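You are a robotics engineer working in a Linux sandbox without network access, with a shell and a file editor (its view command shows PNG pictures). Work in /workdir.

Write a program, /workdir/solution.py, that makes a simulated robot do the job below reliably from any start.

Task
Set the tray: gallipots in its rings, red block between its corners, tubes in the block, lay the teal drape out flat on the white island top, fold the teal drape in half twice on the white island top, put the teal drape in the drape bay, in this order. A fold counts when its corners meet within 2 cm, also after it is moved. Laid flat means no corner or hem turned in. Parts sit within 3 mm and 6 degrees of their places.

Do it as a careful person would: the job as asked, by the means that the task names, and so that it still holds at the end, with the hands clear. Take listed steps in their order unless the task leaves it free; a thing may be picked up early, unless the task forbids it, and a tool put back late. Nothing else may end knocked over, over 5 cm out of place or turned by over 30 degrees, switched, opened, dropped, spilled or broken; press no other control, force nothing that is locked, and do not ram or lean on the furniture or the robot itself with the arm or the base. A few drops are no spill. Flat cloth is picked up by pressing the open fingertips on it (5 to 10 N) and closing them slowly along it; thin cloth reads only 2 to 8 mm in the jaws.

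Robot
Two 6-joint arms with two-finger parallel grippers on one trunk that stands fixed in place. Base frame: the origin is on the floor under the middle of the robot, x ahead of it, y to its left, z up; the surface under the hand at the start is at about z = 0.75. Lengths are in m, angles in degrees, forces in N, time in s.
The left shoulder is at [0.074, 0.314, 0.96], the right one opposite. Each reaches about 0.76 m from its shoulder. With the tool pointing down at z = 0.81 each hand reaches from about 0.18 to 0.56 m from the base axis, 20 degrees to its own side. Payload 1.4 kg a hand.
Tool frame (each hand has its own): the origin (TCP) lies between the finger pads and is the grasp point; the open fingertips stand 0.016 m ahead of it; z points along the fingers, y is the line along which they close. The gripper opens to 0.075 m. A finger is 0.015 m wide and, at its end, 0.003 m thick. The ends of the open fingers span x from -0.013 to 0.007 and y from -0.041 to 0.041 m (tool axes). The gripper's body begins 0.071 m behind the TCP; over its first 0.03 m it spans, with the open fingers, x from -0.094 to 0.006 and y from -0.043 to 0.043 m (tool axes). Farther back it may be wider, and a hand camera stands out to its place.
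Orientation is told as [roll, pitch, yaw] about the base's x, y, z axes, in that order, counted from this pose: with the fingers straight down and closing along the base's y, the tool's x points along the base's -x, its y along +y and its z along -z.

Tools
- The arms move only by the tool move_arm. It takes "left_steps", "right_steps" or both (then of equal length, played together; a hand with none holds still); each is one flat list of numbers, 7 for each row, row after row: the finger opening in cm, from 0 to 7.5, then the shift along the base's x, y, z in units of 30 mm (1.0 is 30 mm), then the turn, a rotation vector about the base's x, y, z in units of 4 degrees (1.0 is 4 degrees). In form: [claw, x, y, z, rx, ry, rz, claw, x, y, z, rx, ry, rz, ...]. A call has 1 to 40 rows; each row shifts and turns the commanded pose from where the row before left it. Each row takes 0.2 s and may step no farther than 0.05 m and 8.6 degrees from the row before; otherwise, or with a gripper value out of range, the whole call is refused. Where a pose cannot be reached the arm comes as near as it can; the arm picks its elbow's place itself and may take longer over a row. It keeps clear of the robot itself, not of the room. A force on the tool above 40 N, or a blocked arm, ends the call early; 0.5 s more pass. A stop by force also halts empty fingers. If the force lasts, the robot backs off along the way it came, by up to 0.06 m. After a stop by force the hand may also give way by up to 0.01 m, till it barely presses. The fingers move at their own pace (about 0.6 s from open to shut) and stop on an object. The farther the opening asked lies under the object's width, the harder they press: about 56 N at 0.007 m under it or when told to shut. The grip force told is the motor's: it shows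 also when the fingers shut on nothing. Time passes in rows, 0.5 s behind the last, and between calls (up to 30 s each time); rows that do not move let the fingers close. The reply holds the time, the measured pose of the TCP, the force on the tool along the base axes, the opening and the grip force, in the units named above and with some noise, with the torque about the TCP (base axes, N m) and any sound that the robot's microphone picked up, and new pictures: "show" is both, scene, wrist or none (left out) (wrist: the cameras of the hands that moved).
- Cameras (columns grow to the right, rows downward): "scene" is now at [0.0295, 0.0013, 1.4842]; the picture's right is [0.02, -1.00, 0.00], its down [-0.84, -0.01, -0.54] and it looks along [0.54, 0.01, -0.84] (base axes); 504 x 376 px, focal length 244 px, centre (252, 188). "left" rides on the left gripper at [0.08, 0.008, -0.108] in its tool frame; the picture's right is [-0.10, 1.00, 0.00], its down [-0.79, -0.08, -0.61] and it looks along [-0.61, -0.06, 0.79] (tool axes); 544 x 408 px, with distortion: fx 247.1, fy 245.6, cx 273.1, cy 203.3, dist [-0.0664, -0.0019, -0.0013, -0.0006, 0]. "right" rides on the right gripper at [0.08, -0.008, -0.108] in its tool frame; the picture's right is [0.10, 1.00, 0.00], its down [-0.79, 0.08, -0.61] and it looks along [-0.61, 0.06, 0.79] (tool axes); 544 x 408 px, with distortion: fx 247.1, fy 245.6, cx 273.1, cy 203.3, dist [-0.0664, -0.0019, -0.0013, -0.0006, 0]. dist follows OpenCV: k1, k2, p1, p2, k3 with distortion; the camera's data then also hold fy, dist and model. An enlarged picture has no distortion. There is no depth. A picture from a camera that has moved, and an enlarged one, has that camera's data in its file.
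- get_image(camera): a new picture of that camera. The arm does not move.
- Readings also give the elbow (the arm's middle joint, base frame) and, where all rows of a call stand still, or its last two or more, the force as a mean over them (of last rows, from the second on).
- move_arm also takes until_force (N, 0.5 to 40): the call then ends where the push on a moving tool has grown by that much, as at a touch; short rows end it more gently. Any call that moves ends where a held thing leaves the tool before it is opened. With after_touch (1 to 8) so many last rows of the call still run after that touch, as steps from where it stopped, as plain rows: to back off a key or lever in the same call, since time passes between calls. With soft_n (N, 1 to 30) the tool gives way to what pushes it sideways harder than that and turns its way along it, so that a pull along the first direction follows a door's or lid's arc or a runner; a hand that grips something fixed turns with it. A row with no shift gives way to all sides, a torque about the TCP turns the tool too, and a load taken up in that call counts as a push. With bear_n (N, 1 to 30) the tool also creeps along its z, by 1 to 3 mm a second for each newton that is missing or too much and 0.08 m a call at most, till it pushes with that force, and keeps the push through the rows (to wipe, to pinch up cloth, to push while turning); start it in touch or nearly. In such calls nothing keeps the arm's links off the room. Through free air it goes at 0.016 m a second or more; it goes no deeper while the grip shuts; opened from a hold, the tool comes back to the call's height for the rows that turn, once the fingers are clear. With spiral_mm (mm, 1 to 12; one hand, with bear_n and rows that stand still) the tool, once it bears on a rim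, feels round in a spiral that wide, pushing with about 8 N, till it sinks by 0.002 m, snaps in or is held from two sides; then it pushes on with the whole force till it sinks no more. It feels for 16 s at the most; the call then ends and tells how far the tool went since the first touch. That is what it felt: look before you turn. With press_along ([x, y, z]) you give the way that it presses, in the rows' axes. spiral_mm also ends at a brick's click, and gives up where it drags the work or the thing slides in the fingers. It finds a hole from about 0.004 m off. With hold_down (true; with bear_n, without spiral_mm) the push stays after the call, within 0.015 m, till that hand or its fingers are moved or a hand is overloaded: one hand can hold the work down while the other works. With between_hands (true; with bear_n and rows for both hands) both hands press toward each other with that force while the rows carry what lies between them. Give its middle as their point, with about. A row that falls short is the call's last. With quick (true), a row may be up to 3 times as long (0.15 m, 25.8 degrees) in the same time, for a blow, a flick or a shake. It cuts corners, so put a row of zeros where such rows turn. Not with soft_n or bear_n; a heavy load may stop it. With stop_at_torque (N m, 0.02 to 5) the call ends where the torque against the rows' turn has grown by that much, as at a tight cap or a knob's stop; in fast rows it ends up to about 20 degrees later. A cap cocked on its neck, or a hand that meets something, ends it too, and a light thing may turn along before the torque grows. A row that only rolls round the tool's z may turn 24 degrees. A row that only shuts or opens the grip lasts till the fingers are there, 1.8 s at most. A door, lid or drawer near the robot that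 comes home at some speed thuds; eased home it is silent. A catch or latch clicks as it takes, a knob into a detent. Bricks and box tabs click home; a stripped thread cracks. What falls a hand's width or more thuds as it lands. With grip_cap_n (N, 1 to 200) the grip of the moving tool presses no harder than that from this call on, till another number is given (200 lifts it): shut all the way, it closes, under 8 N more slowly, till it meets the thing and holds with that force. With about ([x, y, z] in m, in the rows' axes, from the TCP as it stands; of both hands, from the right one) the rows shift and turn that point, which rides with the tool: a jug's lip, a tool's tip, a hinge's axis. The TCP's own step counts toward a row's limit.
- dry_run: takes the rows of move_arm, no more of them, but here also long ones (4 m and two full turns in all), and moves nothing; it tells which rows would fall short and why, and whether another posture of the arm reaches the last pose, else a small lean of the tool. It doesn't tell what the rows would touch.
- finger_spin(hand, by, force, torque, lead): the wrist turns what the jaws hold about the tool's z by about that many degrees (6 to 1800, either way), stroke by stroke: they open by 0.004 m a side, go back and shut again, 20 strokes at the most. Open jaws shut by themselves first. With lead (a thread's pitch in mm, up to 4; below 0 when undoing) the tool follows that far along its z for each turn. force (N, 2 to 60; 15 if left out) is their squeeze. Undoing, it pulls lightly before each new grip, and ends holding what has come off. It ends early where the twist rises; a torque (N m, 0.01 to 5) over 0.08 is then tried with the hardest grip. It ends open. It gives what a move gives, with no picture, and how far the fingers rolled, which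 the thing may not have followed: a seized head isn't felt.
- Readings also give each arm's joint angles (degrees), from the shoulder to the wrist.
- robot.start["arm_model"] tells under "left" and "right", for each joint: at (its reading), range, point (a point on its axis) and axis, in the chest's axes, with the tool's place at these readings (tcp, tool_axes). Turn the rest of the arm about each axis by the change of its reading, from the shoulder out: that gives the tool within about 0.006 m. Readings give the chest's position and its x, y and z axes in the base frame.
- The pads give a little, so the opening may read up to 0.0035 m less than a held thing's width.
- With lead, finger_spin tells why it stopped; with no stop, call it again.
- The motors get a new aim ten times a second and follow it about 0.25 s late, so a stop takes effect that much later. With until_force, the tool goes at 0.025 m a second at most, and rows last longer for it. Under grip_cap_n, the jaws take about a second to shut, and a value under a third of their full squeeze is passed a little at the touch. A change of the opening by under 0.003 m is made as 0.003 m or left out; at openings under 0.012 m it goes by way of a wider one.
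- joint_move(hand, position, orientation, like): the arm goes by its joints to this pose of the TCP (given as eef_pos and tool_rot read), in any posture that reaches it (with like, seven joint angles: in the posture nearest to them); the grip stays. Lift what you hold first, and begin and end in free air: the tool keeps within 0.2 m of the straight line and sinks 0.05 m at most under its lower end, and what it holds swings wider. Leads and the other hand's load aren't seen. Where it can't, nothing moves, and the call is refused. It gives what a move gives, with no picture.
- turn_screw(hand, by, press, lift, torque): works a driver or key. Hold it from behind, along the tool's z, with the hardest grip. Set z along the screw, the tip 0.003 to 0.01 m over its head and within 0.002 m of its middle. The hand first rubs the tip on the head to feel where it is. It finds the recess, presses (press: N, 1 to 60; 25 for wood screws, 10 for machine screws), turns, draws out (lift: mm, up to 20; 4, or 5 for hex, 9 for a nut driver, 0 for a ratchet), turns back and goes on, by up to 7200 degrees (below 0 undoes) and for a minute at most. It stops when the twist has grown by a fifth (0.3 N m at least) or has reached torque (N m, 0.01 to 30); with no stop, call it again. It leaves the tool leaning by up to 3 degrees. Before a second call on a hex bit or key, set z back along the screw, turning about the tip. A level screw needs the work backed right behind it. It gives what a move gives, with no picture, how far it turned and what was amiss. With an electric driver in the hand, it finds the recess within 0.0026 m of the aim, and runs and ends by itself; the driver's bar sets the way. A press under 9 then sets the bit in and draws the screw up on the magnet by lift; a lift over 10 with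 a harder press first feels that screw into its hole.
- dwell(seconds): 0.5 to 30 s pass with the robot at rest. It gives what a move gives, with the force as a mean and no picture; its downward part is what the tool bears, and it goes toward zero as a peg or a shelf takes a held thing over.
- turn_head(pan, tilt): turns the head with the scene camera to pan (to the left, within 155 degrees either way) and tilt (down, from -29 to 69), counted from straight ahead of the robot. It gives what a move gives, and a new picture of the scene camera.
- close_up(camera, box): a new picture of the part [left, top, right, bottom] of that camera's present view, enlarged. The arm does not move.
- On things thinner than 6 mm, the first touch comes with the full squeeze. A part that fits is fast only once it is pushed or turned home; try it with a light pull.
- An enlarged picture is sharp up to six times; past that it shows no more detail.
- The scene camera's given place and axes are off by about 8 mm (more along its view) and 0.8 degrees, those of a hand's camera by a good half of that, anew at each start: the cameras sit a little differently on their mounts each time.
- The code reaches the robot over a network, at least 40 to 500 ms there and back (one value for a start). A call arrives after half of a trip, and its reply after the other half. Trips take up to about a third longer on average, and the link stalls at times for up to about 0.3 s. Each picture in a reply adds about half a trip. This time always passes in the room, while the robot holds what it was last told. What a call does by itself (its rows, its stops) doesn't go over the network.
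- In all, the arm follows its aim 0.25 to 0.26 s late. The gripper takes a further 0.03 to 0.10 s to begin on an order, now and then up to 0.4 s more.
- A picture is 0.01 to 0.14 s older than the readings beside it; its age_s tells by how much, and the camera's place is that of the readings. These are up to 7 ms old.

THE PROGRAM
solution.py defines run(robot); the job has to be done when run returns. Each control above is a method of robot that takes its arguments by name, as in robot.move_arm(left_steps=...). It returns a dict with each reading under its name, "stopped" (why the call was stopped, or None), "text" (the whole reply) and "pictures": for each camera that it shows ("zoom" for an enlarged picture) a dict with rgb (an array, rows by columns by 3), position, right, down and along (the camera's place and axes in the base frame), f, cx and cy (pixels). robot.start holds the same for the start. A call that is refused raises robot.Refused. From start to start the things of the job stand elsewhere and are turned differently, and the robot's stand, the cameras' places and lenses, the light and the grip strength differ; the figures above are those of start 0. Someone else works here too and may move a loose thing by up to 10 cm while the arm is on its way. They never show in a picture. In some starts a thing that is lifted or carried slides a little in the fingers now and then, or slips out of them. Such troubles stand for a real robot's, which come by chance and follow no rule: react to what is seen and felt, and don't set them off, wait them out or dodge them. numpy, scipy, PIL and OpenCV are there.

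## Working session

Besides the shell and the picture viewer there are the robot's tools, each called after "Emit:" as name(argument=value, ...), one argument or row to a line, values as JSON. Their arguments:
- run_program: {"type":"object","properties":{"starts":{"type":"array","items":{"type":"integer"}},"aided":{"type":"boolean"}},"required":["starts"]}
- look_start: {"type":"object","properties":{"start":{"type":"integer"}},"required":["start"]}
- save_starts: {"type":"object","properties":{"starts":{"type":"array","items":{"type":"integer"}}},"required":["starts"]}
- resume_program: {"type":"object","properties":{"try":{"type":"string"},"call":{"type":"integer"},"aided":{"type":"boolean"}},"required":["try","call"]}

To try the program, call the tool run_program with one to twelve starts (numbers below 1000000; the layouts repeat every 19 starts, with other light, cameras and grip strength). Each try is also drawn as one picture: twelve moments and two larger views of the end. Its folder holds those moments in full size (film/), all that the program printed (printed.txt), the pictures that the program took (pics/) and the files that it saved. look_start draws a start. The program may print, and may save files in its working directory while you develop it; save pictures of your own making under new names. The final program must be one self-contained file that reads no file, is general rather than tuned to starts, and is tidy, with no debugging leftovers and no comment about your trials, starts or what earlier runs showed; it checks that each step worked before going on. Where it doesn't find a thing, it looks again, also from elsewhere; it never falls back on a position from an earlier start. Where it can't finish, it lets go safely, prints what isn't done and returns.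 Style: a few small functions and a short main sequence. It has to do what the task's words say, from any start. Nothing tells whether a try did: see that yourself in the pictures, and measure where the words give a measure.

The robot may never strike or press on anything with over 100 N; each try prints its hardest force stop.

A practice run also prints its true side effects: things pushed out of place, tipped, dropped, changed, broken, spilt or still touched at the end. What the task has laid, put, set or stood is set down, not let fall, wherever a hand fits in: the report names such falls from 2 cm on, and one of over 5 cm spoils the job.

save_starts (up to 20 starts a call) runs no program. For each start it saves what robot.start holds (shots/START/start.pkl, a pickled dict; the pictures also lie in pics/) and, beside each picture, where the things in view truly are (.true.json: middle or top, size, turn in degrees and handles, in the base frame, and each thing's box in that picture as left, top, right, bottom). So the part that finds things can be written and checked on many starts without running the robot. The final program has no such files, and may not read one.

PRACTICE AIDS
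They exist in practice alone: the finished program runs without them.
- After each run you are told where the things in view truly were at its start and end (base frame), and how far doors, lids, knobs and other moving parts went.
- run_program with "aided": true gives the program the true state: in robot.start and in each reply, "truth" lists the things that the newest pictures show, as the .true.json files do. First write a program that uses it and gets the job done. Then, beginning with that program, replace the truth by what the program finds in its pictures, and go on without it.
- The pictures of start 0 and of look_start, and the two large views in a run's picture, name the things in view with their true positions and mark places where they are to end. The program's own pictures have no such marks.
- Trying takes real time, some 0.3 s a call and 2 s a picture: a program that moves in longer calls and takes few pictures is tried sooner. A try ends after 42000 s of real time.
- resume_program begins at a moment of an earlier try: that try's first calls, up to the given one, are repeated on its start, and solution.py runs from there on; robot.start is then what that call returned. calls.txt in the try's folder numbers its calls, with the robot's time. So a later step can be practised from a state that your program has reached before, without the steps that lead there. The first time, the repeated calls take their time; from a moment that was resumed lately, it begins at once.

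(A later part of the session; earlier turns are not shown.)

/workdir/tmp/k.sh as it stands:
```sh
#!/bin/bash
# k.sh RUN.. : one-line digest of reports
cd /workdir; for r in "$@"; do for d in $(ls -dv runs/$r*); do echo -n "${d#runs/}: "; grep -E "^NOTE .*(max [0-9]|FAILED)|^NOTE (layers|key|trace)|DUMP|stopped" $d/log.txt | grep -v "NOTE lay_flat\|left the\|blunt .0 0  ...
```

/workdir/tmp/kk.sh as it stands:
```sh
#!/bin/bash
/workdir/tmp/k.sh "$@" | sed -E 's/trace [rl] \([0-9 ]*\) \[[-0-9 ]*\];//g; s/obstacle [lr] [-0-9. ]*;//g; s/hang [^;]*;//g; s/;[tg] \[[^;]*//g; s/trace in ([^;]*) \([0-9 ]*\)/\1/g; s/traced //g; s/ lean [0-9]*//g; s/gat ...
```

```bash
cd /workdir && tmp/kk.sh 127 | sed -E 's/;[psc] \[[^;]*//g; s/;[hb] \[[^;]*//g; s/bay [^;]*;//'| cut -c1-600; python3 tmp/t25.py r 127
```

```text
127_82: V 1;@21;@52;fold_once [-6 0 17,5 7 12] max 18;@89;turned [0 5 17,6 -5 11] max 17;@101;G 25 [12. 14.];[178 31 26];missed;[170 37 26];r 2;missed;RETRY the drapes corner could not be taken between the fingers;G 25 [10. 13.];[184 32 26];r 17;missed;[171 37 26];r 17;missed;RETRY the drapes corner could not be taken between the fingers;G 25 [ 7. 12.];[181 36 26];missed;[166 40 26];missed;FAILED Slipped("the drapes corner could not be taken between the fingers") fold_again 1830 take_end 1814 take_corner 1499;
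127_98: V 1;@23;@64;fold_once [-14 0 20,-2 10 15] max 24;@99;turned [0 11 19,10 2 15] max 21;@111;G 28 [ 7. 13.];[165 49 26];r 28;[149 42 48];l 24;home [18 -2 1];home [-4 -2 -3];home [-1 -2 -2];fold_again [3 4 2,-9 -10 -1,-14 -11 17] max 27;@208;G 4 [15. 20.];stow [0 10 1,-15 3 1,-17 2 9] max 20;@261;
127_100: V 1;@21;@54;fold_once [-11 -2 21,1 7 13] max 23;@91;turned [-1 10 20,7 -1 12] max 22;@103;G 24 [10. 12.];[172 45 26];r 24;[157 47 48];l 24;home [9 -2 -2];home [2 -1 0];fold_again [2 0 1,5 -7 2,3 -9 4] max 10;@197;G 42 [15. 12.];stow [1 3 1,-1 -3 2,-6 -8 4] max 13;@246;
127_104: V 1;@21;@52;fold_once [-8 -2 19,-6 5 18] max 20;@87;turned [-1 5 18,5 6 18] max 19;@99;G 24 [13. 14.];[180 45 26];r 24;[155 39 48];l 24;home [7 -1 -1];home [7 0 -3];home [4 1 -1];fold_again [1 -2 2,6 -7 3,0 -12 4] max 12;@199;G 41 [14. 16.];stow [-1 0 2,-1 -2 3,-9 -7 5] max 12;@250;
127_110: V 1;@21;@60;lip 292;[-32 0 31,4 11 13] max 44;fold_once [-7 2 4,4 11 13] max 17;@106;turned [2 6 4,10 -4 13] max 16;@118;G 22 [10. 12.];[183 39 26];r 25;[163 49 63];l 29;home [10 3 0];home [9 6 2];home [8 5 0];fold_again [3 3 2,1 0 5,-3 -10 9] max 15;@212;G 29 [12. 13.];stow [1 0 2,2 2 3,-6 -7 5] max 12;@261;
127_111: V 1;@21;@60;fold_once [-8 0 18,5 8 13] max 19;@95;turned [2 4 18,6 -5 13] max 18;@107;G 28 [15. 8.];[169 53 26];r 24;[148 41 48];l 24;home [1 -2 -4];fold_again [1 -7 1,3 -7 3,-5 -4 5] max 8;@198;G 36 [17. 13.];stow [3 -2 2,4 0 3,-11 4 6] max 15;@249;
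127_114: V 1;@21;@54;fold_once [-10 -3 25,3 7 15] max 27;@89;turned [1 6 21,6 -4 15] max 21;@101;G 3 [10. 10.];[172 44 26];r 26;[150 47 48];l 19;missed;[145 49 48];l 19;missed;RETRY the drapes corner could not be taken between the fingers;G 26 [14. 15.];[170 48 26];r 26;[146 37 48];l 22;home [7 -3 -1];home [2 2 -1];fold_again [4 -2 2,5 -9 3,0 -7 5] max 10;@278;G 33 [11. 12.];stow [3 0 1,5 -4 3,-7 -2 5] max 12;@328;
127_115: V 1;@21;@52;fold_once [-1 -2 19,10 7 12] max 19;@87;turned [-2 1 19,6 -10 13] max 19;@99;G 28 [14. 11.];[155 46 26];missed;[146 47 26];missed;RETRY the drapes corner could not be taken between the fingers;draw 13;G 36 [11. 9.];[173 38 32];r 16;missed;[167 43 32];#209 move_arm t=473.9 stopped in row 7 (right hand): the force on the tool passed its limit at 40 N (the readings are from after the stop); the comman;missed;RETRY the drapes corner could not be taken between the fingers;G 24 [10. 9.];[178 38 41];r 16;missed;[178 46 26];r 16;missed;FAILED Slipped("the drapes corner could not b
127_116: V 1;@21;@59;fold_once [-8 -5 26,7 9 13] max 27;@95;turned [-2 4 24,7 -7 13] max 24;@107;G 2 [10. 9.];[173 39 26];missed;[163 43 26];missed;RETRY the drapes corner could not be taken between the fingers;draw 38;G 31 [13. 13.];[180 36 26];r 24;[158 52 48];l 27;home [6 -1 -1];home [1 1 0];fold_again [1 -7 3,2 9 3,-3 -1 5] max 16;@260;G 41 [13. 11.];stow [0 -3 4,4 13 3,-12 4 7] max 18;@312;
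127_117: V 1;@23;@64;fold_once [-18 2 20,2 11 11] max 26;@99;turned [2 16 20,10 -3 12] max 25;@111;G 36 [ 7. 13.];[164 54 26];r 24;[154 33 48];l 24;home [7 -5 -3];home [4 -1 0];home [7 -2 -1];fold_again [2 4 1,1 1 2,-2 -9 2] max 13;@210;G 4 [10. 13.];stow [2 5 1,-1 2 2,-8 -8 2] max 16;@259;
127_118: V 1;@21;@52;fold_once [-10 -3 22,5 10 12] max 24;@91;turned [-3 9 22,9 -4 12] max 23;@103;G 23 [11. 9.];[179 42 32];r 23;[149 43 48];l 23;home [6 -2 -3];home [3 0 1];fold_again [2 -5 2,-1 -19 0,-6 -14 3] max 19;@197;G 35 [19. 11.];stow [1 -2 2,-8 -15 0,-16 -10 4] max 19;@247;
127_119: V 1;@21;@53;fold_once [-3 0 18,5 8 14] max 18;@87;turned [1 2 18,8 -4 14] max 18;@99;G 24 [ 8. 11.];[169 43 26];r 21;[168 53 48];l 24;home [7 1 -3];home [3 2 0];home [6 0 1];fold_again [2 -5 4,3 17 2,-4 0 5] max 22;@198;G 3 [13. 12.];stow [0 -2 3,7 16 3,-9 3 5] max 20;@250;
127_104 G 24 [180,45,26](48,54) errz -1 2 tip z 10 holder-tip -10,29,43 Lz [-0.14 -0.85 -0.5 ] dB,dC 2,1
127_98 G 28 [165,49,26](48,54) errz -2 -2 tip z 6 holder-tip -7,27,47 Lz [-0.04 -0.87 -0.49] dB,dC 2,4
127_118 G 23 [179,42,32](48,54) errz 1 1 tip z 9 holder-tip -6,31,43 Lz [-0.14 -0.8  -0.59] dB,dC 5,6
127_100 G 24 [172,45,26](48,54) errz 3 -2 tip z 6 holder-tip -10,25,46 Lz [-0.09 -0.86 -0.5 ] dB,dC 7,7
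127_111 G 28 [169,53,26](48,54) errz 2 -1 tip z 7 holder-tip -3,27,43 Lz [-0.2  -0.79 -0.58] dB,dC 9,9
127_110 G 22 [183,39,26](48,54) errz 0 0 tip z 9 holder-tip -2,26,47 Lz [-0.14 -0.86 -0.49] dB,dC 18,13
127_82 G 25 [178,31,26](48,54) errz -3 -8 tip z 1 holder-tip 35,28,42 Lz [-0.07 -0.85 -0.52] dB,dC 22,14
127_114 G 3 [172,44,26](48,54) errz 1 0 tip z 8 holder-tip -5,30,45 Lz [-0.17 -0.85 -0.5 ] dB,dC 23,18
127_117 G 36 [164,54,26](48,54) errz -2 -2 tip z 6 holder-tip -5,27,48 Lz [-0.11 -0.87 -0.49] dB,dC 25,17
127_115 G 28 [155,46,26](42,54) errz 2 -4 tip z 5 holder-tip 42,27,41 Lz [-0.03 -0.85 -0.53] dB,dC 28,22
127_116 G 2 [173,39,26](48,54) errz 0 -4 tip z 4 holder-tip 39,26,42 Lz [-0.08 -0.79 -0.61] dB,dC 29,24
127_119 G 24 [169,43,26](48,54) errz 3 2 tip z 10 holder-tip -4,32,46 Lz [-0.1  -0.86 -0.5 ] dB,dC 30,19
```

```bash
cd /workdir && cat dev/p5_drape.py
```

```text
# ---------------------------------------------------------------- holding the drape by a hem

FINGER_END = 0.016
EMPTY = 0.0008                 # shut jaws that read less hold no cloth
TWO_LAYERS = (0.00205, 0.0036)  # what they read on two flat layers
BITE, BESIDE = 0.0365, 0.008   # a hem is taken with one finger so far inside it and one so far beside it
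LEANS, ROLLS = np.arange(-36, 73, 6), np.arange(-42, 91, 6)
LOW_TILTS = [(lean, roll) for lean in range(0, 49, 6) for roll in (54, 48, 42)]


class Hold:
    """A hand's place on a hem, so far along it from a corner; `inward` points across the hem into the cloth."""

    def __init__(self, arm, corner, along, reach, inward, yaw=-90, lean=0):
        self.arm, self.corner, self.along, self.reach, self.inward = arm, corner, along, reach, inward
        self.yaw, self.lean, self.roll = yaw, lean, 0

    @property
    def tip(self):
        return placed(self.arm.pose, [0, 0, FINGER_END])

    def pose(self, tip, lean, roll):
        """The tool's pose, leaning along the hem and rolled inwards about it, with the fingertips there."""
        upright = hand_pose(tip, heading(self.inward) + self.yaw, lean)
        axes = turn(np.cross(self.inward, UP) * np.radians(roll)) @ upright[:3, :3]
        return frame(tip - axes @ [0, 0, FINGER_END], axes)

    def place(self, corner):
        """Where the fingertips belong when the corner lies there."""
        return level(corner + (self.along + self.inward) * self.reach, TOP)

    def sight(self, view, doubt):
        """Finds the corner, and the hand's place on the hem, in a picture; tells whether both show."""
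        points = teal_outline(view)
        corner = sight_corner(points, self.corner, self.along, self.inward, doubt) if self.reach else self.corner
        hem = None if corner is None else sight_hem(points, corner + self.along * self.reach, self.inward)
        if hem is not None:
            self.corner, self.hem = corner, level(hem, TOP)
        return hem is not None

    def ease(self, tips, roll, other, rolls=ROLLS, force=0):
        """The lean and roll nearest to the wanted ones that reach these places at ease beside the other arm."""
        best = (np.inf, None)
        for cost, *tilt in sorted((1.5 * abs(a - self.lean) + abs(b - roll), a, b) for a in LEANS for b in rolls):
            if cost >= best[0]:
                break
            for tip in tips:
                cost += self.arm.strain(self.pose(tip, *tilt), other, force) / len(tips) if cost < best[0] else 0
            best = min(best, (cost, tilt), key=lambda option: option[0])
        if best[1] is None:
            raise Failed(f"the drape is out of the {self.arm.side} arm's reach")
        return best[1]


def look_at_hem(rig, hold, tilt):
    """Brings the hand over its place on the hem, and returns a picture that shows the corner."""
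    arm = hold.arm
    for back, doubt in ((0.07, 0.04), (0.15, 0.12), (0.07, 0.04), (0.11, 0.04), (0.15, 0.04)):
        tip = level(hold.corner + hold.along * hold.reach + hold.inward * 0.01, TOP)
        away = unit(UP * 0.4 - hold.pose(tip, *hold.ease([tip], tilt, NO_BALLS))[:3, 2])
        over = tip + away * back
        rig.travel({arm: hold.pose(over, *hold.ease([tip + UP * 0.01, over], tilt, rig.hull_beside(arm)))})
        view = rig.look(arm)
        if hold.sight(view, doubt) and doubt < 0.05:
            return view
    raise Slipped("the drape's hem was not where it had been seen")


def scoop(rig, hold):
    """Presses one fingertip on the cloth, and sweeps the hem up against it with the other."""
    arm, force = hold.arm, 10
    for bite in BITE + np.array([0, 0.003, 0.006, 0.009]):
        arm.opening = opening = bite + BESIDE
        widths = np.r_[np.arange(opening, 0.0115, -0.005), 0]
        tilts = np.degrees(0.0006 / np.maximum(widths, 0.02))
        view, aim = look_at_hem(rig, hold, tilts[0]), bite + 0.0015
        for excess in np.arange(0.002, 0.009, 0.001):
            tip = hold.hem + hold.inward * (aim - opening / 2)
            lean, _ = hold.ease([tip, tip + hold.inward * opening / 2], tilts[0], rig.hull_beside(arm), tilts[:1], force)
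            lower = rig.press(arm, hold.pose(tip, lean, tilts[0]), force)
            view.refresh()
            hold.sight(view, 0.04)
            off = (hold.tip - hold.hem) @ hold.inward + opening / 2 - bite
            log('NOTE press', arm.side, round(lower, 4), 'lean', lean, 'off', round(off, 4), 'J3', round(np.degrees(arm.angles[2])))
            if abs(lower) < 0.004 and -0.0015 < off < excess:
                break
            aim -= np.clip(off / 2, -0.002, 0.002) * (abs(lower) < 0.004)
        inner = level(hold.tip + hold.inward * opening / 2, TOP)
        poses = [hold.pose(inner - hold.inward * max(width, 0.003) / 2, lean, tilt) for width, tilt in zip(widths, tilts)]
        if rig.play({arm: arm.aims(poses[1:], -force * UP)}, {arm: widths[1:]}):
            rig.grip([arm], 0)
        poses = [shifted(pose, UP * 0.012) for pose in poses]
        rig.move({arm: poses[-1:]}, speed=0.05, learn=False)
        hold.taken = (inner - hold.hem) @ hold.inward
        log('NOTE scoop', arm.side, arm.width, 'taken', round(hold.taken, 4), 'reach', round((inner - hold.corner) @ hold.along, 4))
        if arm.width > EMPTY:
            hold.reach, hold.start, hold.lean = (inner - hold.corner) @ hold.along, inner, lean
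            return
        rig.play({arm: arm.aims(poses[::-1], np.zeros(3))}, {arm: widths[::-1]})
        rig.move({arm: [shifted(poses[0], UP * 0.04)]})
    raise Failed("the drape's hem could not be picked up")


def gather(rig, hold, slant):
    """Sets a fingertip on the table on either side of a corner, and shuts them on all its layers."""
    arm, force = hold.arm, 9
    for hold.reach in hold.reach + np.array([0, 0.003, 0.006]):
        arm.opening, hold.lean = min(OPEN, 3 * hold.reach + 0.028), 6
        view, hold.lean = look_at_hem(rig, hold, 0), slant
        for _ in range(4):
            lean, _ = hold.ease([hold.place(hold.corner)], 0, rig.hull_beside(arm), [0], force)
            lower = rig.press(arm, hold.pose(hold.place(hold.corner), lean, 0), force)
            view.refresh()
            hold.sight(view, 0.04)
            if max(abs(lower), apart(hold.tip, hold.place(hold.corner))) < 0.004:
                break
        pose, hold.start = hold.pose(level(hold.tip, TOP), lean, 0), level(hold.tip, TOP)
        widths = np.r_[np.arange(arm.opening - 0.008, 0.0115, -0.008), 0]
        if rig.play({arm: arm.aims([pose] * len(widths), -force * UP)}, {arm: widths}):
            rig.grip([arm], 0)
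        log('NOTE key gather', arm.side[0], arm.width, 'lean', lean, ((hold.tip - hold.corner) @ np.c_[hold.inward, hold.along] * 1000).round())
        taken = (hold.tip - hold.corner) @ (hold.inward + hold.along) / 2
        rig.move({arm: [shifted(pose, UP * 0.012)]}, speed=0.05, learn=False)
        if arm.width > EMPTY:
            hold.reach, hold.taken, hold.lean = taken, taken, lean
            return
        rig.grip([arm], OPEN)
        rig.move({arm: [shifted(pose, UP * 0.05)]})
    raise Failed("the drape's corner could not be picked up")


def lower_finger(hold, tilt, along, inward, up, opening=OPEN):
    """The pose of the rolled hand that has its lower fingertip so far along, inwards and up from the corner."""
    across = hold.inward * np.cos(np.radians(tilt[1])) + UP * np.sin(np.radians(tilt[1]))
    tip = level(hold.corner, TOP + up) + hold.along * along + hold.inward * inward
    return hold.pose(tip + across * (opening / 2 + 0.003), *tilt)


def easiest_tilt(rig, hold, steps):
    """The least strain with which the lower finger takes these steps, and the lean and roll for it."""
    other = rig.hull_beside(hold.arm) - [0, 0, 0, 0.008]
    return min((max(hold.arm.strain(lower_finger(hold, tilt, *step), other) for step in steps)
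                + 0.1 * abs(tilt[0] - 24) - tilt[1], tilt) for tilt in LOW_TILTS)


def face_corner(rig, hold, last_step):
    """Sets the lower finger on the top in front of the corner, and finds the corner from there."""
    arm, points, beside = hold.arm, survey_drape(rig), (0.01, -0.028)
    arm.opening, hold.corner = OPEN, points[(points @ (hold.along + hold.inward)).argmin()]
    _, tilt = easiest_tilt(rig, hold, [(*beside, 0), last_step])
    log('PEEK', _N[0]); log('NOTE trace', arm.side[0], tilt, mm(hold.corner[:2]))
    rig.travel({arm: lower_finger(hold, tilt, *beside, 0.05)})
    rig.feel_top(arm, lower_finger(hold, tilt, *beside, 0), 4)
    seen = sight_corner(teal_outline(rig.look(arm)), hold.corner, hold.along, hold.inward, 0.05)
    hold.corner = hold.corner if seen is None else seen


def slip_under(rig, hold, holder, depth, space):
    """Slips the lower finger under the hem beside the hand that holds it up; tells whether cloth covers it now."""
    arm, (far, aside) = hold.arm, (holder.tip - hold.corner) @ np.c_[hold.along, hold.inward]
    ways = []
    for along in far - space - np.array([0, 0.006, 0.015, 0.025, 0.035]):
        hem = (aside - holder.taken) * along / far
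        steps = [(along, hem - 0.038, 0.015), (along, hem - 0.02, 0.007), (along, hem + depth - 0.005, 0.008)]
        strain, tilt = easiest_tilt(rig, hold, steps)
        ways.append((strain - 2000 * along, tilt, steps))
    _, tilt, steps = min(ways)
    hold.lean, hold.roll = tilt
    log('NOTE trace in', mm([far, aside, far - steps[0][0]]), tilt)
    poses = [lower_finger(hold, tilt, *step) for step in steps]
    if rig.move({arm: [shifted(arm.pose, UP * 0.015), *poses[:2]]}, 0.08):
        return False
    log(V('peek_gather', 0) and log('PEEKB', rig.look(arm).n) or None)
    if rig.move({arm: poses[2:]}, 0.04, learn=False):
        return False
    view = rig.look(arm)
    log('PEEKE', _N[0])
    finger = [[(0, np.copysign(y, -arm.pose[2, 1]), 0.008) for y in np.linspace(0.035, 0.045, 11)]]
    return view.sample(teal_mask(view).astype(np.float32), placed(arm.pose, finger)).min() > 0.5


def raised(hold, height):
    """Where a hand holds its corner up so that the hem runs taut to the other corner."""
    return hold.start + (hold.inward + hold.along / 3) * height ** 2 / 0.2 + UP * height


def run_to_corner(rig, hold, steps):
    """Runs the lower finger along under the hem, and shuts the jaws on the corner; tells whether they hold two layers."""
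    arm, (_, tilt) = hold.arm, easiest_tilt(rig, hold, [steps[0], steps[-1]])
    halfway = lower_finger(hold, np.mean([tilt, (hold.lean, hold.roll)], 0), 0.06, steps[0][1] + 0.006, 0.001)
    poses, (hold.lean, hold.roll) = [lower_finger(hold, tilt, *step) for step in steps], tilt
    if rig.move({arm: [halfway, poses[0]]}, speed=0.05, push=-1.5 * UP):
        return False
    log(TRUTH and log('PEEKC', rig.look(arm).n) or None)
    if rig.play({arm: arm.aims(poses, np.zeros(3))}, {arm: [step[3] for step in steps]}):
        rig.grip([arm], 0)
    log('NOTE key traced', arm.side[0], arm.width); peek(rig, arm); pairs(rig, 't')
    return TWO_LAYERS[0] < arm.width < TWO_LAYERS[1]


def take_corner(rig, hold, holder, lift, space):
    """Takes a corner by its faces, while the other hand holds the hem up so high and so far from where the finger enters."""
    for height, depth in ((lift, 0.028), (lift + 0.008, 0.032)):
        steps = [(0.02, depth, 0.007 * (1 - width / OPEN), width) for width in (*np.arange(OPEN, 0.012, -0.01), 0)]
        carry(rig, {holder: [raised(holder, height)]}, speed=0.08)
        face_corner(rig, hold, steps[-1])
        if slip_under(rig, hold, holder, depth, space) and run_to_corner(rig, hold, steps):
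            hold.reach, hold.taken, hold.start = 0.023, 0.014, level(hold.tip, TOP)
            return
        log('NOTE key missed')
        hold.arm.opening = max(hold.arm.opening, 0.02)
        carry(rig, {hold: hold.tip + np.array([[0, 0.005], [0.045, 0.01], [0.045, 0.07]]) @ [-hold.inward, UP]}, speed=0.06)
        rest(rig, [hold.arm])
    raise Slipped("the drape's corner could not be taken between the fingers")


def carry(rig, ways, tilts=None, speed=0.12, push=(0, 0, 0)):
    """Takes the fingertips of each hold through its points, all in step; tilts holds yaw, lean and roll for each."""
    last, paths = {hold: hold.tip for hold in ways}, {hold.arm: [] for hold in ways}
    hulls = {arm: arm.hull(arm.angles + arm.offsets) for arm in rig.arms}
    for index, ends in enumerate(zip(*ways.values())):
        count = int(max(np.linalg.norm(end - last[hold]) for hold, end in zip(ways, ends)) / (0.6 * speed)) + 1
        for hold, tilt in zip(ways, np.broadcast_to(tilts[index], (2, 3)) if tilts else []):
            hold.yaw, hold.lean, hold.roll = tilt
        for tips in np.linspace(list(last.values()), ends, count + 1)[1:]:
            for hold, tip in zip(ways, tips):
                arm, other = hold.arm, hulls[rig.other(hold.arm)]
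                pose = hold.pose(tip, *hold.ease([tip], hold.roll, other))
                paths[arm].append(pose)
                hulls[arm] = arm.hull(arm.solve(pose)[0] + arm.offsets)
        last = dict(zip(ways, ends))
    if rig.move(paths, speed=speed, push=push) or any(hold.arm.opening == 0 and hold.arm.width < EMPTY for hold in ways):
        raise Slipped("the drape slipped out of the fingers")


def settle_tips(rig, ends):
    for _ in range(2):
        off = {hold: [end] for hold, end in ends.items() if np.linalg.norm(end - hold.tip) > 0.0015}
        if off:
            carry(rig, off)


def let_go(rig, ends, opening=0.06, stroke=()):
    """Opens the fingers at these places just over the top, so that the hem unrolls, and withdraws by way of a stroke."""
    settle_tips(rig, ends)
    log(note_release(rig, ends))
    arms = [hold.arm for hold in ends]
    rig.grip(arms, opening, round(opening / 0.02))
    way = np.array([*stroke, (0.03, 0.09)] if stroke else [(0, 0.06), (0, 0.11)])
    carry(rig, {hold: level(hold.tip, TOP) + way @ [hold.inward, UP] for hold in ends}, speed=0.06 if stroke else 0.12)
    rest(rig, arms)


def rest(rig, arms):
    for arm in arms[::-1]:
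        rig.travel({arm: rest_pose(arm)})


# ---------------------------------------------------------------- sliding the drape under the fingertips

def touch_cloth(rig, arm, point, force, opening=0.012, yaw=None, lean=0, roll=0):
    """Presses the fingertips on the cloth, rolled away from the shoulder by so much, and returns the hand's place."""
    tip, bearing = level(point, CLOTH), arm.bearing(point)
    hold = Hold(arm, tip, toward(bearing + 90), 0, toward(bearing), 0 if yaw is None else yaw - bearing, lean)
    pose = hold.pose(tip, *hold.ease([tip, tip + UP * 0.04], roll, rig.hull_beside(arm), [roll], force))
    arm.opening = opening
    rig.travel({arm: shifted(pose, UP * 0.04)})
    rig.feel_top(arm, pose, force)
    return hold


def lift_fingers(rig, holds):
    carry(rig, {hold: hold.tip + np.outer([0.012, 0.045], UP) for hold in holds}, speed=0.08)


def slide_cloth(rig, arm, point, shift):
< truncated lines 280-303 >
... left, right
    raise Failed("the drape's hem lies too near the robot")


def spread(rig, tray):
    """Lifts the drape by its near hem till it hangs free, swings it out and lays it down towards the robot."""
    left, right = within_reach(rig)
    across = unit(left - right)
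    inward = np.cross(across, UP)
    holds = [Hold(rig.left, left, -across, 0.015, inward), Hold(rig.right, right, across, 0.015, inward)]
    for hold in holds:
        scoop(rig, hold)
    high = DRAPE[0] - holds[0].taken + V('clear', 0.045)
    carry(rig, {hold: [hold.start + inward * 0.1 + UP * 0.17, hold.start + inward * 0.12 + UP * high] for hold in holds},
          [(-90, 0, 20), (-90, 0, 60)])
    rim = placed(tray, TRAY_RIM).min(0)
    corner = level([max(0.262, rim[0] - 0.017), rim[1] - 0.037], TOP)
    span, run = DRAPE[1] + 0.006 - holds[0].reach - holds[1].reach, 0.625 - corner[0]
    for hold in holds:
        hold.inward, hold.lean = toward(0), 0
    ends = {hold: corner + [hold.taken, -holds[0].reach - aside, 0] for hold, aside in zip(holds, (0, span))}
    carry(rig, {hold: [end + [run - 0.135, 0, high]] for hold, end in ends.items()}, [(-90, 0, 75)])
    rig.call("dwell", seconds=1.5)
    log(hang(rig))
    path = np.array([[run, 0, high], [run, 0, high - V('drop', 0.026)], [run, 0, high - 0.07], [run - 0.025, 0, run - 0.025],
                     [0.2, 0, 0.225], [0.04, 0, 0.07]])
    carry(rig, {hold: end + path for hold, end in ends.items()}, [(-90, 0, roll) for roll in (75, 75, 75, 70, 45, 36)], speed=0.23)
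    ends = {hold: end + [0.006, 0, 0.028] for hold, end in ends.items()}
    carry(rig, {hold: [end] for hold, end in ends.items()}, speed=0.08)
    let_go(rig, ends)


def draw_out(rig, other, end, beside, length):
    """Draws the corner at the end of a side outwards if a ridge keeps that side short of its length."""
    way, short = unit(end - other), length - np.linalg.norm(end - other)
    if short > 0.012:
        log('NOTE key draw', mm(short))
        slide_cloth(rig, rig.right, end - way * 0.06 + unit(beside - end) * 0.045, way * min(short - 0.004, 0.05))
        rest(rig, [rig.right])


def lay_flat(rig, tray):
    for _ in range(4):
        spread(rig, tray)
        for order in (1, -1, None):
            points = survey_drape(rig)
            log('PEEK', _N[0]); corners()
            if has_size(points, DRAPE, 0.015):
                log('NOTE key blunt', np.array(blunt_corners(points)).astype(int))
                if not any(blunt_corners(points)):
                    return
                break
            if order:
                log('NOTE key smooth', order)
                for side in ([0, 3, 2], [1, 2, 3]):
                    draw_out(rig, *four_corners(points)[::order][side], DRAPE[0])
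    raise Failed("the drape would not lie flat")


def far_corner(view, hold, guess, doubts):
    """The corner that lies across the cloth from this hold, as near to the guess as it shows; or None."""
    points = teal_outline(view)
    sightings = [sight_corner(points, guess, hold.along, -hold.inward, doubt) for doubt in doubts]
    return next((corner for corner in sightings if corner is not None), None)


def near_holds(rig, reach, yaw=-90):
    left, right, far_right, far_left = four_corners(survey_drape(rig))
    way = unit(far_left + far_right - left - right)
    across = np.cross(way, UP)
    return [Hold(*place, reach, way, yaw) for place in zip(rig.arms, (left, right), (across, -across))]


class Fold:
    """Two held corners on their way to the free ones; the fingers let go so far aside and short of these as leads tell."""

    def __init__(self, rig, holds, length, leads):
        self.rig, self.holds, self.leads, self.way = rig, holds, leads, holds[0].inward
        self.length, self.taken = length, np.mean([hold.taken for hold in holds])
        self.half = length / 2 - 0.018 - self.taken
        self.free, self.views = {}, {}

    def draw_up(self, far, tilts):
        """Lifts the held corners till the free ones are drawn to this distance from the robot."""
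        near = np.mean([hold.corner[0] for hold in self.holds])
        ahead, high = 0.25 - near - self.taken, self.length + 0.325 - self.taken - far
        rise = np.array([[0, 0.06], [ahead, self.half], [ahead, high], [ahead + 0.03, self.half]]) @ [self.way, UP]
        carry(self.rig, {hold: hold.start + hold.along * 0.003 + rise for hold in self.holds}, tilts)
        self.free = {hold: hold.corner + self.way * (far - near) for hold in self.holds}

    def sight(self, hold, view, doubts=(0.06, 0.1)):
        """Looks for the corner on which this hold is to land; one that has not been seen yet is taken to move with it."""
        corner = far_corner(view, hold, self.free[hold], doubts)
        log(note_free(hold, corner, self.free))
        if corner is not None:
            self.views[hold], shift = view, corner - self.free[hold]
            for other in set(self.holds) - set(self.views) | {hold}:
                self.free[other] = self.free[other] + shift

    def ends(self, height):
        return {hold: level(self.free[hold], TOP + height) + hold.along * (hold.reach + aside) - self.way * (hold.taken + short)
                for hold, (aside, short) in zip(self.holds, self.leads)}

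    def close_in(self, stages, tilts=None):
        """Takes the hands through places so far short of their ends and so high."""
        carry(self.rig, {hold: end + np.array(stages) @ [-self.way, UP] for hold, end in self.ends(0).items()}, tilts, 0.09)

    def lay_over(self, *stages):
        for stage in (None, *stages):
            if stage:
                self.close_in([self.half * np.array(stage)])
            for hold in self.holds[::-1]:
                self.sight(hold, self.rig.look(hold.arm))

    def feel(self):
        """Touches the lower half with each hand, and sights the corners again from the height that this tells."""
        for hold in self.holds:
            pose = hold.arm.pose
            self.rig.feel_top(hold.arm, shifted(pose, UP * (TOP + 0.006 - hold.tip[2])), 4)
            self.rig.move({hold.arm: [pose]}, speed=0.05, learn=False)
            if hold in self.views:
                self.views[hold].refresh()
                self.sight(hold, self.views[hold])
            self.sight(hold, self.rig.look(hold.arm), [0.016])
            log('PEEKF', _N[0])

    def home_in(self, height):
        """Takes both hands on by what the right one sees of the loose corners, and returns where they end."""
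        right = self.holds[1]
        self.close_in([(0.004, height)])
        for _ in range(3):
            self.sight(right, self.rig.look(right.arm), [0.016])
            shift = self.ends(height)[right] - right.tip
            ends = {hold: level(hold.tip + shift, TOP + height) for hold in self.holds}
            log('NOTE key home', mm(shift))
            if np.linalg.norm(shift[:2]) < 0.003:
                break
            settle_tips(self.rig, ends)
        return ends


def check_size(rig, sides, fault):
    if not has_size(survey_drape(rig), sides, V('play', 0.025)):
        raise Failed(fault)


def flip_hem(rig, spot, way, clear):
    """Pins the cloth with one fingertip, and opens the other one along it to push a turned hem over."""
    arm, force, widths = rig.left if spot[1] > -0.08 else rig.right, 7, np.linspace(0.015, OPEN, 13)
    hold, tilts = Hold(arm, spot, np.cross(way, UP), 0, way), np.degrees(clear / widths)
    lean, _ = hold.ease([spot, spot + way * 0.06], tilts[-1], rig.hull_beside(arm), tilts[-1:], force)
    poses = [hold.pose(level(spot, CLOTH) + way * width / 2, lean, tilt) for width, tilt in zip(widths, tilts)]
    arm.opening = widths[0]
    rig.travel({arm: shifted(poses[0], UP * 0.04)})
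    rig.feel_top(arm, poses[0], force)
    rig.play({arm: arm.aims(poses[1:], -force * UP)}, {arm: widths[1:]})
    log(TRUTH and log('PEEKL', rig.look(arm).n) or None)
    carry(rig, {hold: level(hold.tip, CLOTH) + np.array([[0, 0.007], [0.02, 0.009], [0.02, 0.05]]) @ [way, UP]}, speed=0.05)
    rest(rig, [arm])


def unroll_hem(rig):
    """Turns the hem of the folded drape's upper half out, wherever it has stayed turned back."""
    for share, clear in ((30, 0.0015), (85, 0.0008), (50, 0.0003), (15, 0), (70, -0.0005), (30, -0.001), (None, None)):
        view, points = picture_drape(rig)
        corners = four_corners(points)
        lip, way = turned_hem(view, corners), unit([-1, -1, 1, 1] @ corners)
        if not len(lip):
            return
        log('NOTE key lip', len(lip)); log('PEEK', _N[0]); pairs(None, 'key')
        if share:
            asides, backs = ((lip - corners[3]) @ np.c_[np.cross(way, UP), -way]).T
            aside = np.percentile(asides, share, method="nearest")
            back = np.percentile(backs[np.abs(asides - aside) < 0.02], 85) + 0.028
            flip_hem(rig, corners[3] + np.cross(way, UP) * np.clip(aside, 0.025, DRAPE[1] - 0.025) - way * back, way, clear)
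    raise Failed("the drape's hem stays turned back")


def fold_once(rig, tray):
    holds = near_holds(rig, 0.015)
    for hold in holds[::-1]:
        scoop(rig, hold)
    fold = Fold(rig, holds, DRAPE[0], V('leads1', [(0.003, 0.013), (0.004, 0.0)]))
    fold.draw_up(max(0.46, tray[0, 3] + 0.145), [(-90, 0, 0)] * 4)
    fold.lay_over((0.5, 0.7), (0.27, 0.5))
    fold.close_in([(0.02, 0.047), (0, 0.027)], [[(-90, 30, roll), (-90, 0, roll)] for roll in (-18, -30)])
    let_go(rig, fold.ends(0.027))
    unroll_hem(rig)
    check_size(rig, DRAPE / [2, 1], "the corners of the first fold do not meet")


def left_bound(tray):
    """How far to the left the folded drape may swing, well clear of the tray and within both hands' reach."""
    return placed(tray, TRAY_RIM)[:, 1].min() / 3 - 0.035


def turn_strip(rig, tray):
    """Turns the folded drape to the right by a quarter, sliding it under the fingertips of both hands."""
    corners = four_corners(survey_drape(rig))
    turned = heading(max([[1, -1, -1, 1], [-1, -1, 1, 1]] @ corners, key=np.linalg.norm)) - 90
    knots = np.add(V('knots', [[0.42, -0.235, -30], [0.445, -0.215, -60], [0.455, -0.165, -94]]), [0, left_bound(tray), 0])
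    knots = np.vstack([[*corners.mean(0)[:2], turned], knots[[*(knots[:2, 2] < turned), True]]])
    path = np.vstack([knots[0], *(np.linspace(a, b, 4)[1:] for a, b in zip(knots, knots[1:]))])
    lefts, rights = np.swapaxes([placed(upright(level(place, CLOTH), place[2]), V('spots', [[-0.075, 0.075, 0], [0.01, -0.128, 0]]))
                                 for place in path], 0, 1)
    left = touch_cloth(rig, rig.left, lefts[0], 4, 0.004, V('left_yaw', -18), roll=V('left_roll', 24))
    right = touch_cloth(rig, rig.right, rights[0], 4, 0.004, V('turn_yaw', 75), lean=12)
    tilts = [[(left.yaw + angle * V('follow', 1.25), 0, V('left_roll', 24)), (right.yaw + angle, 12, 0)] for angle in path[1:, 2] - path[0, 2]]
    carry(rig, {left: lefts[1:], right: rights[1:]}, tilts, V('turn_speed', 0.08), -4 * UP)
    lift_fingers(rig, [left, right])
    rest(rig, rig.arms)


def make_room(rig, tray):
    """Slides the turned strip away, so that both hands fit in at its near end."""
    corners = four_corners(survey_drape(rig))
    shift = [min(0.43, tray[0, 3] + 0.11) - corners[:2, 0].min(), left_bound(tray) - 0.085 - corners[0, 1], 0]
    slide_cloth(rig, rig.right, corners.mean(0) - [0, 0.016, 0], shift)
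    rest(rig, [rig.right])
    draw_out(rig, *four_corners(survey_drape(rig))[:3], STRIP[1])
    check_size(rig, STRIP, "the first fold came apart as the drape was turned")


def take_end(rig):
    """Takes both corners at the near end of the strip by their faces: each hand holds the end up for the other."""
    holds = left, right = near_holds(rig, 0.012, -45)
    corners, right.yaw = [hold.corner for hold in holds], 90
    gather(rig, left, V('slant', 30))
    carry(rig, {left: [raised(left, height) for height in (0.02, 0.035, 0.046)]}, [(-55, 42, 0), (-72, 48, 0), (-90, 60, -12)], 0.1)
    take_corner(rig, right, left, V('lift', 0.047), V('space', 0.026))
    carry(rig, {left: [raised(left, 0.035), raised(left, 0.012) - left.inward * 0.012],
                right: [raised(right, 0.025), raised(right, 0.04)]},
          [[(-70, 36, 0), (90, 36, 30)], [(-45, 30, 0), (90, 54, 0)]], 0.08)
    let_go(rig, {left: left.tip}, 0.05)
    log(pairs(rig, 'g'))
    left.yaw = -90
    take_corner(rig, left, right, 0.044, 0.048)
    for hold, corner in zip(holds, corners):
        hold.corner, hold.start = corner, hold.place(corner)
    return holds


def fold_again(rig, tray):
    make_room(rig, tray)
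    tilts = [[(-90, 24, roll), (90, 24, roll)] for roll in (24, 0, 0, 0, -24, -36)]
    fold = Fold(rig, take_end(rig), DRAPE[1], V('leads2', [(0.014, 0.028), (-0.004, 0.017)]))
    fold.draw_up(0.46, tilts[:4])
    log(None); BOX[0] = fold.free[fold.holds[1]] + [[0.07, 0.25, 0], [-0.19, -0.08, 0]]
    fold.lay_over((0.54, 0.7), (0.33, 0.5))
    fold.close_in([(0.022, 0.035), (0.012, 0.018)], tilts[4:])
    fold.feel()
    let_go(rig, fold.home_in(0.018), 0.04, [(0.02, 0.022), (0.035, 0.037)])
    log('PEEKZ', rig.zoom(BOX.pop()).n); BOX.append(None)
    check_size(rig, DRAPE[::-1] / 2, "the corners of the second fold do not meet")


def press_crease(rig):
    """Presses the open fingertips on the crease, all along it."""
    points = survey_drape(rig)
    left, right = four_corners(points)[:2]
    along, last = unit(right - left), apart(left, right) - OPEN - 0.016
    for start in (0, 0.025, 0.05, last):
        spot = left + along * (start + OPEN / 2 + 0.008)
        edge = sight_hem(points, spot, np.cross(UP, along))
        spot = (spot if edge is None else edge) + np.cross(UP, along) * 0.008
        lift_fingers(rig, [touch_cloth(rig, rig.right, spot, 8, opening=OPEN, yaw=heading(along) + 90)])
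    rest(rig, [rig.right])


def stow(rig, tray):
    """Slides the packet beside the bay, and draws it over the rim by the corner where its creases meet."""
    press_crease(rig)
    corners = four_corners(survey_drape(rig))
    log(pairs(None, 'key p', FOUR))
    slide_cloth(rig, rig.right, corners.mean(0), level(placed(tray, BAY + [-0.01, -0.2, 0]), CLOTH) - corners[0])
    rest(rig, [rig.right])
    hold = near_holds(rig, V('stow_reach', 0.014), -45)[0]
    log(pairs(None, 'key s', FOUR))
    gather(rig, hold, 42)
    log(pairs(rig, 'key h', FOUR))
    path = placed(tray, BAY + [[0.035, -0.19, 0.04], [0.07, -0.125, 0.05], [0.045, -0.02, 0.04], [0.005, 0.062, 0.03],
                               [-0.072, 0.095, 0.014]])
    carry(rig, {hold: path}, [(yaw, 24, 0) for yaw in (-58, -78, -74, -65, -54)], 0.08)
    log(pairs(rig, 'key c', FOUR))
    let_go(rig, {hold: path[-1]})
    points = placed(np.linalg.inv(tray), survey_drape(rig)) - BAY
    log('NOTE key bay', mm(points.min(0)[:2]), mm(points.max(0)[:2])); pairs(None, 'key b', FOUR)
    if np.abs(points[:, :2]).max() > BAY_HALF + 0.02:
        raise Failed("the drape does not lie within its bay")
```

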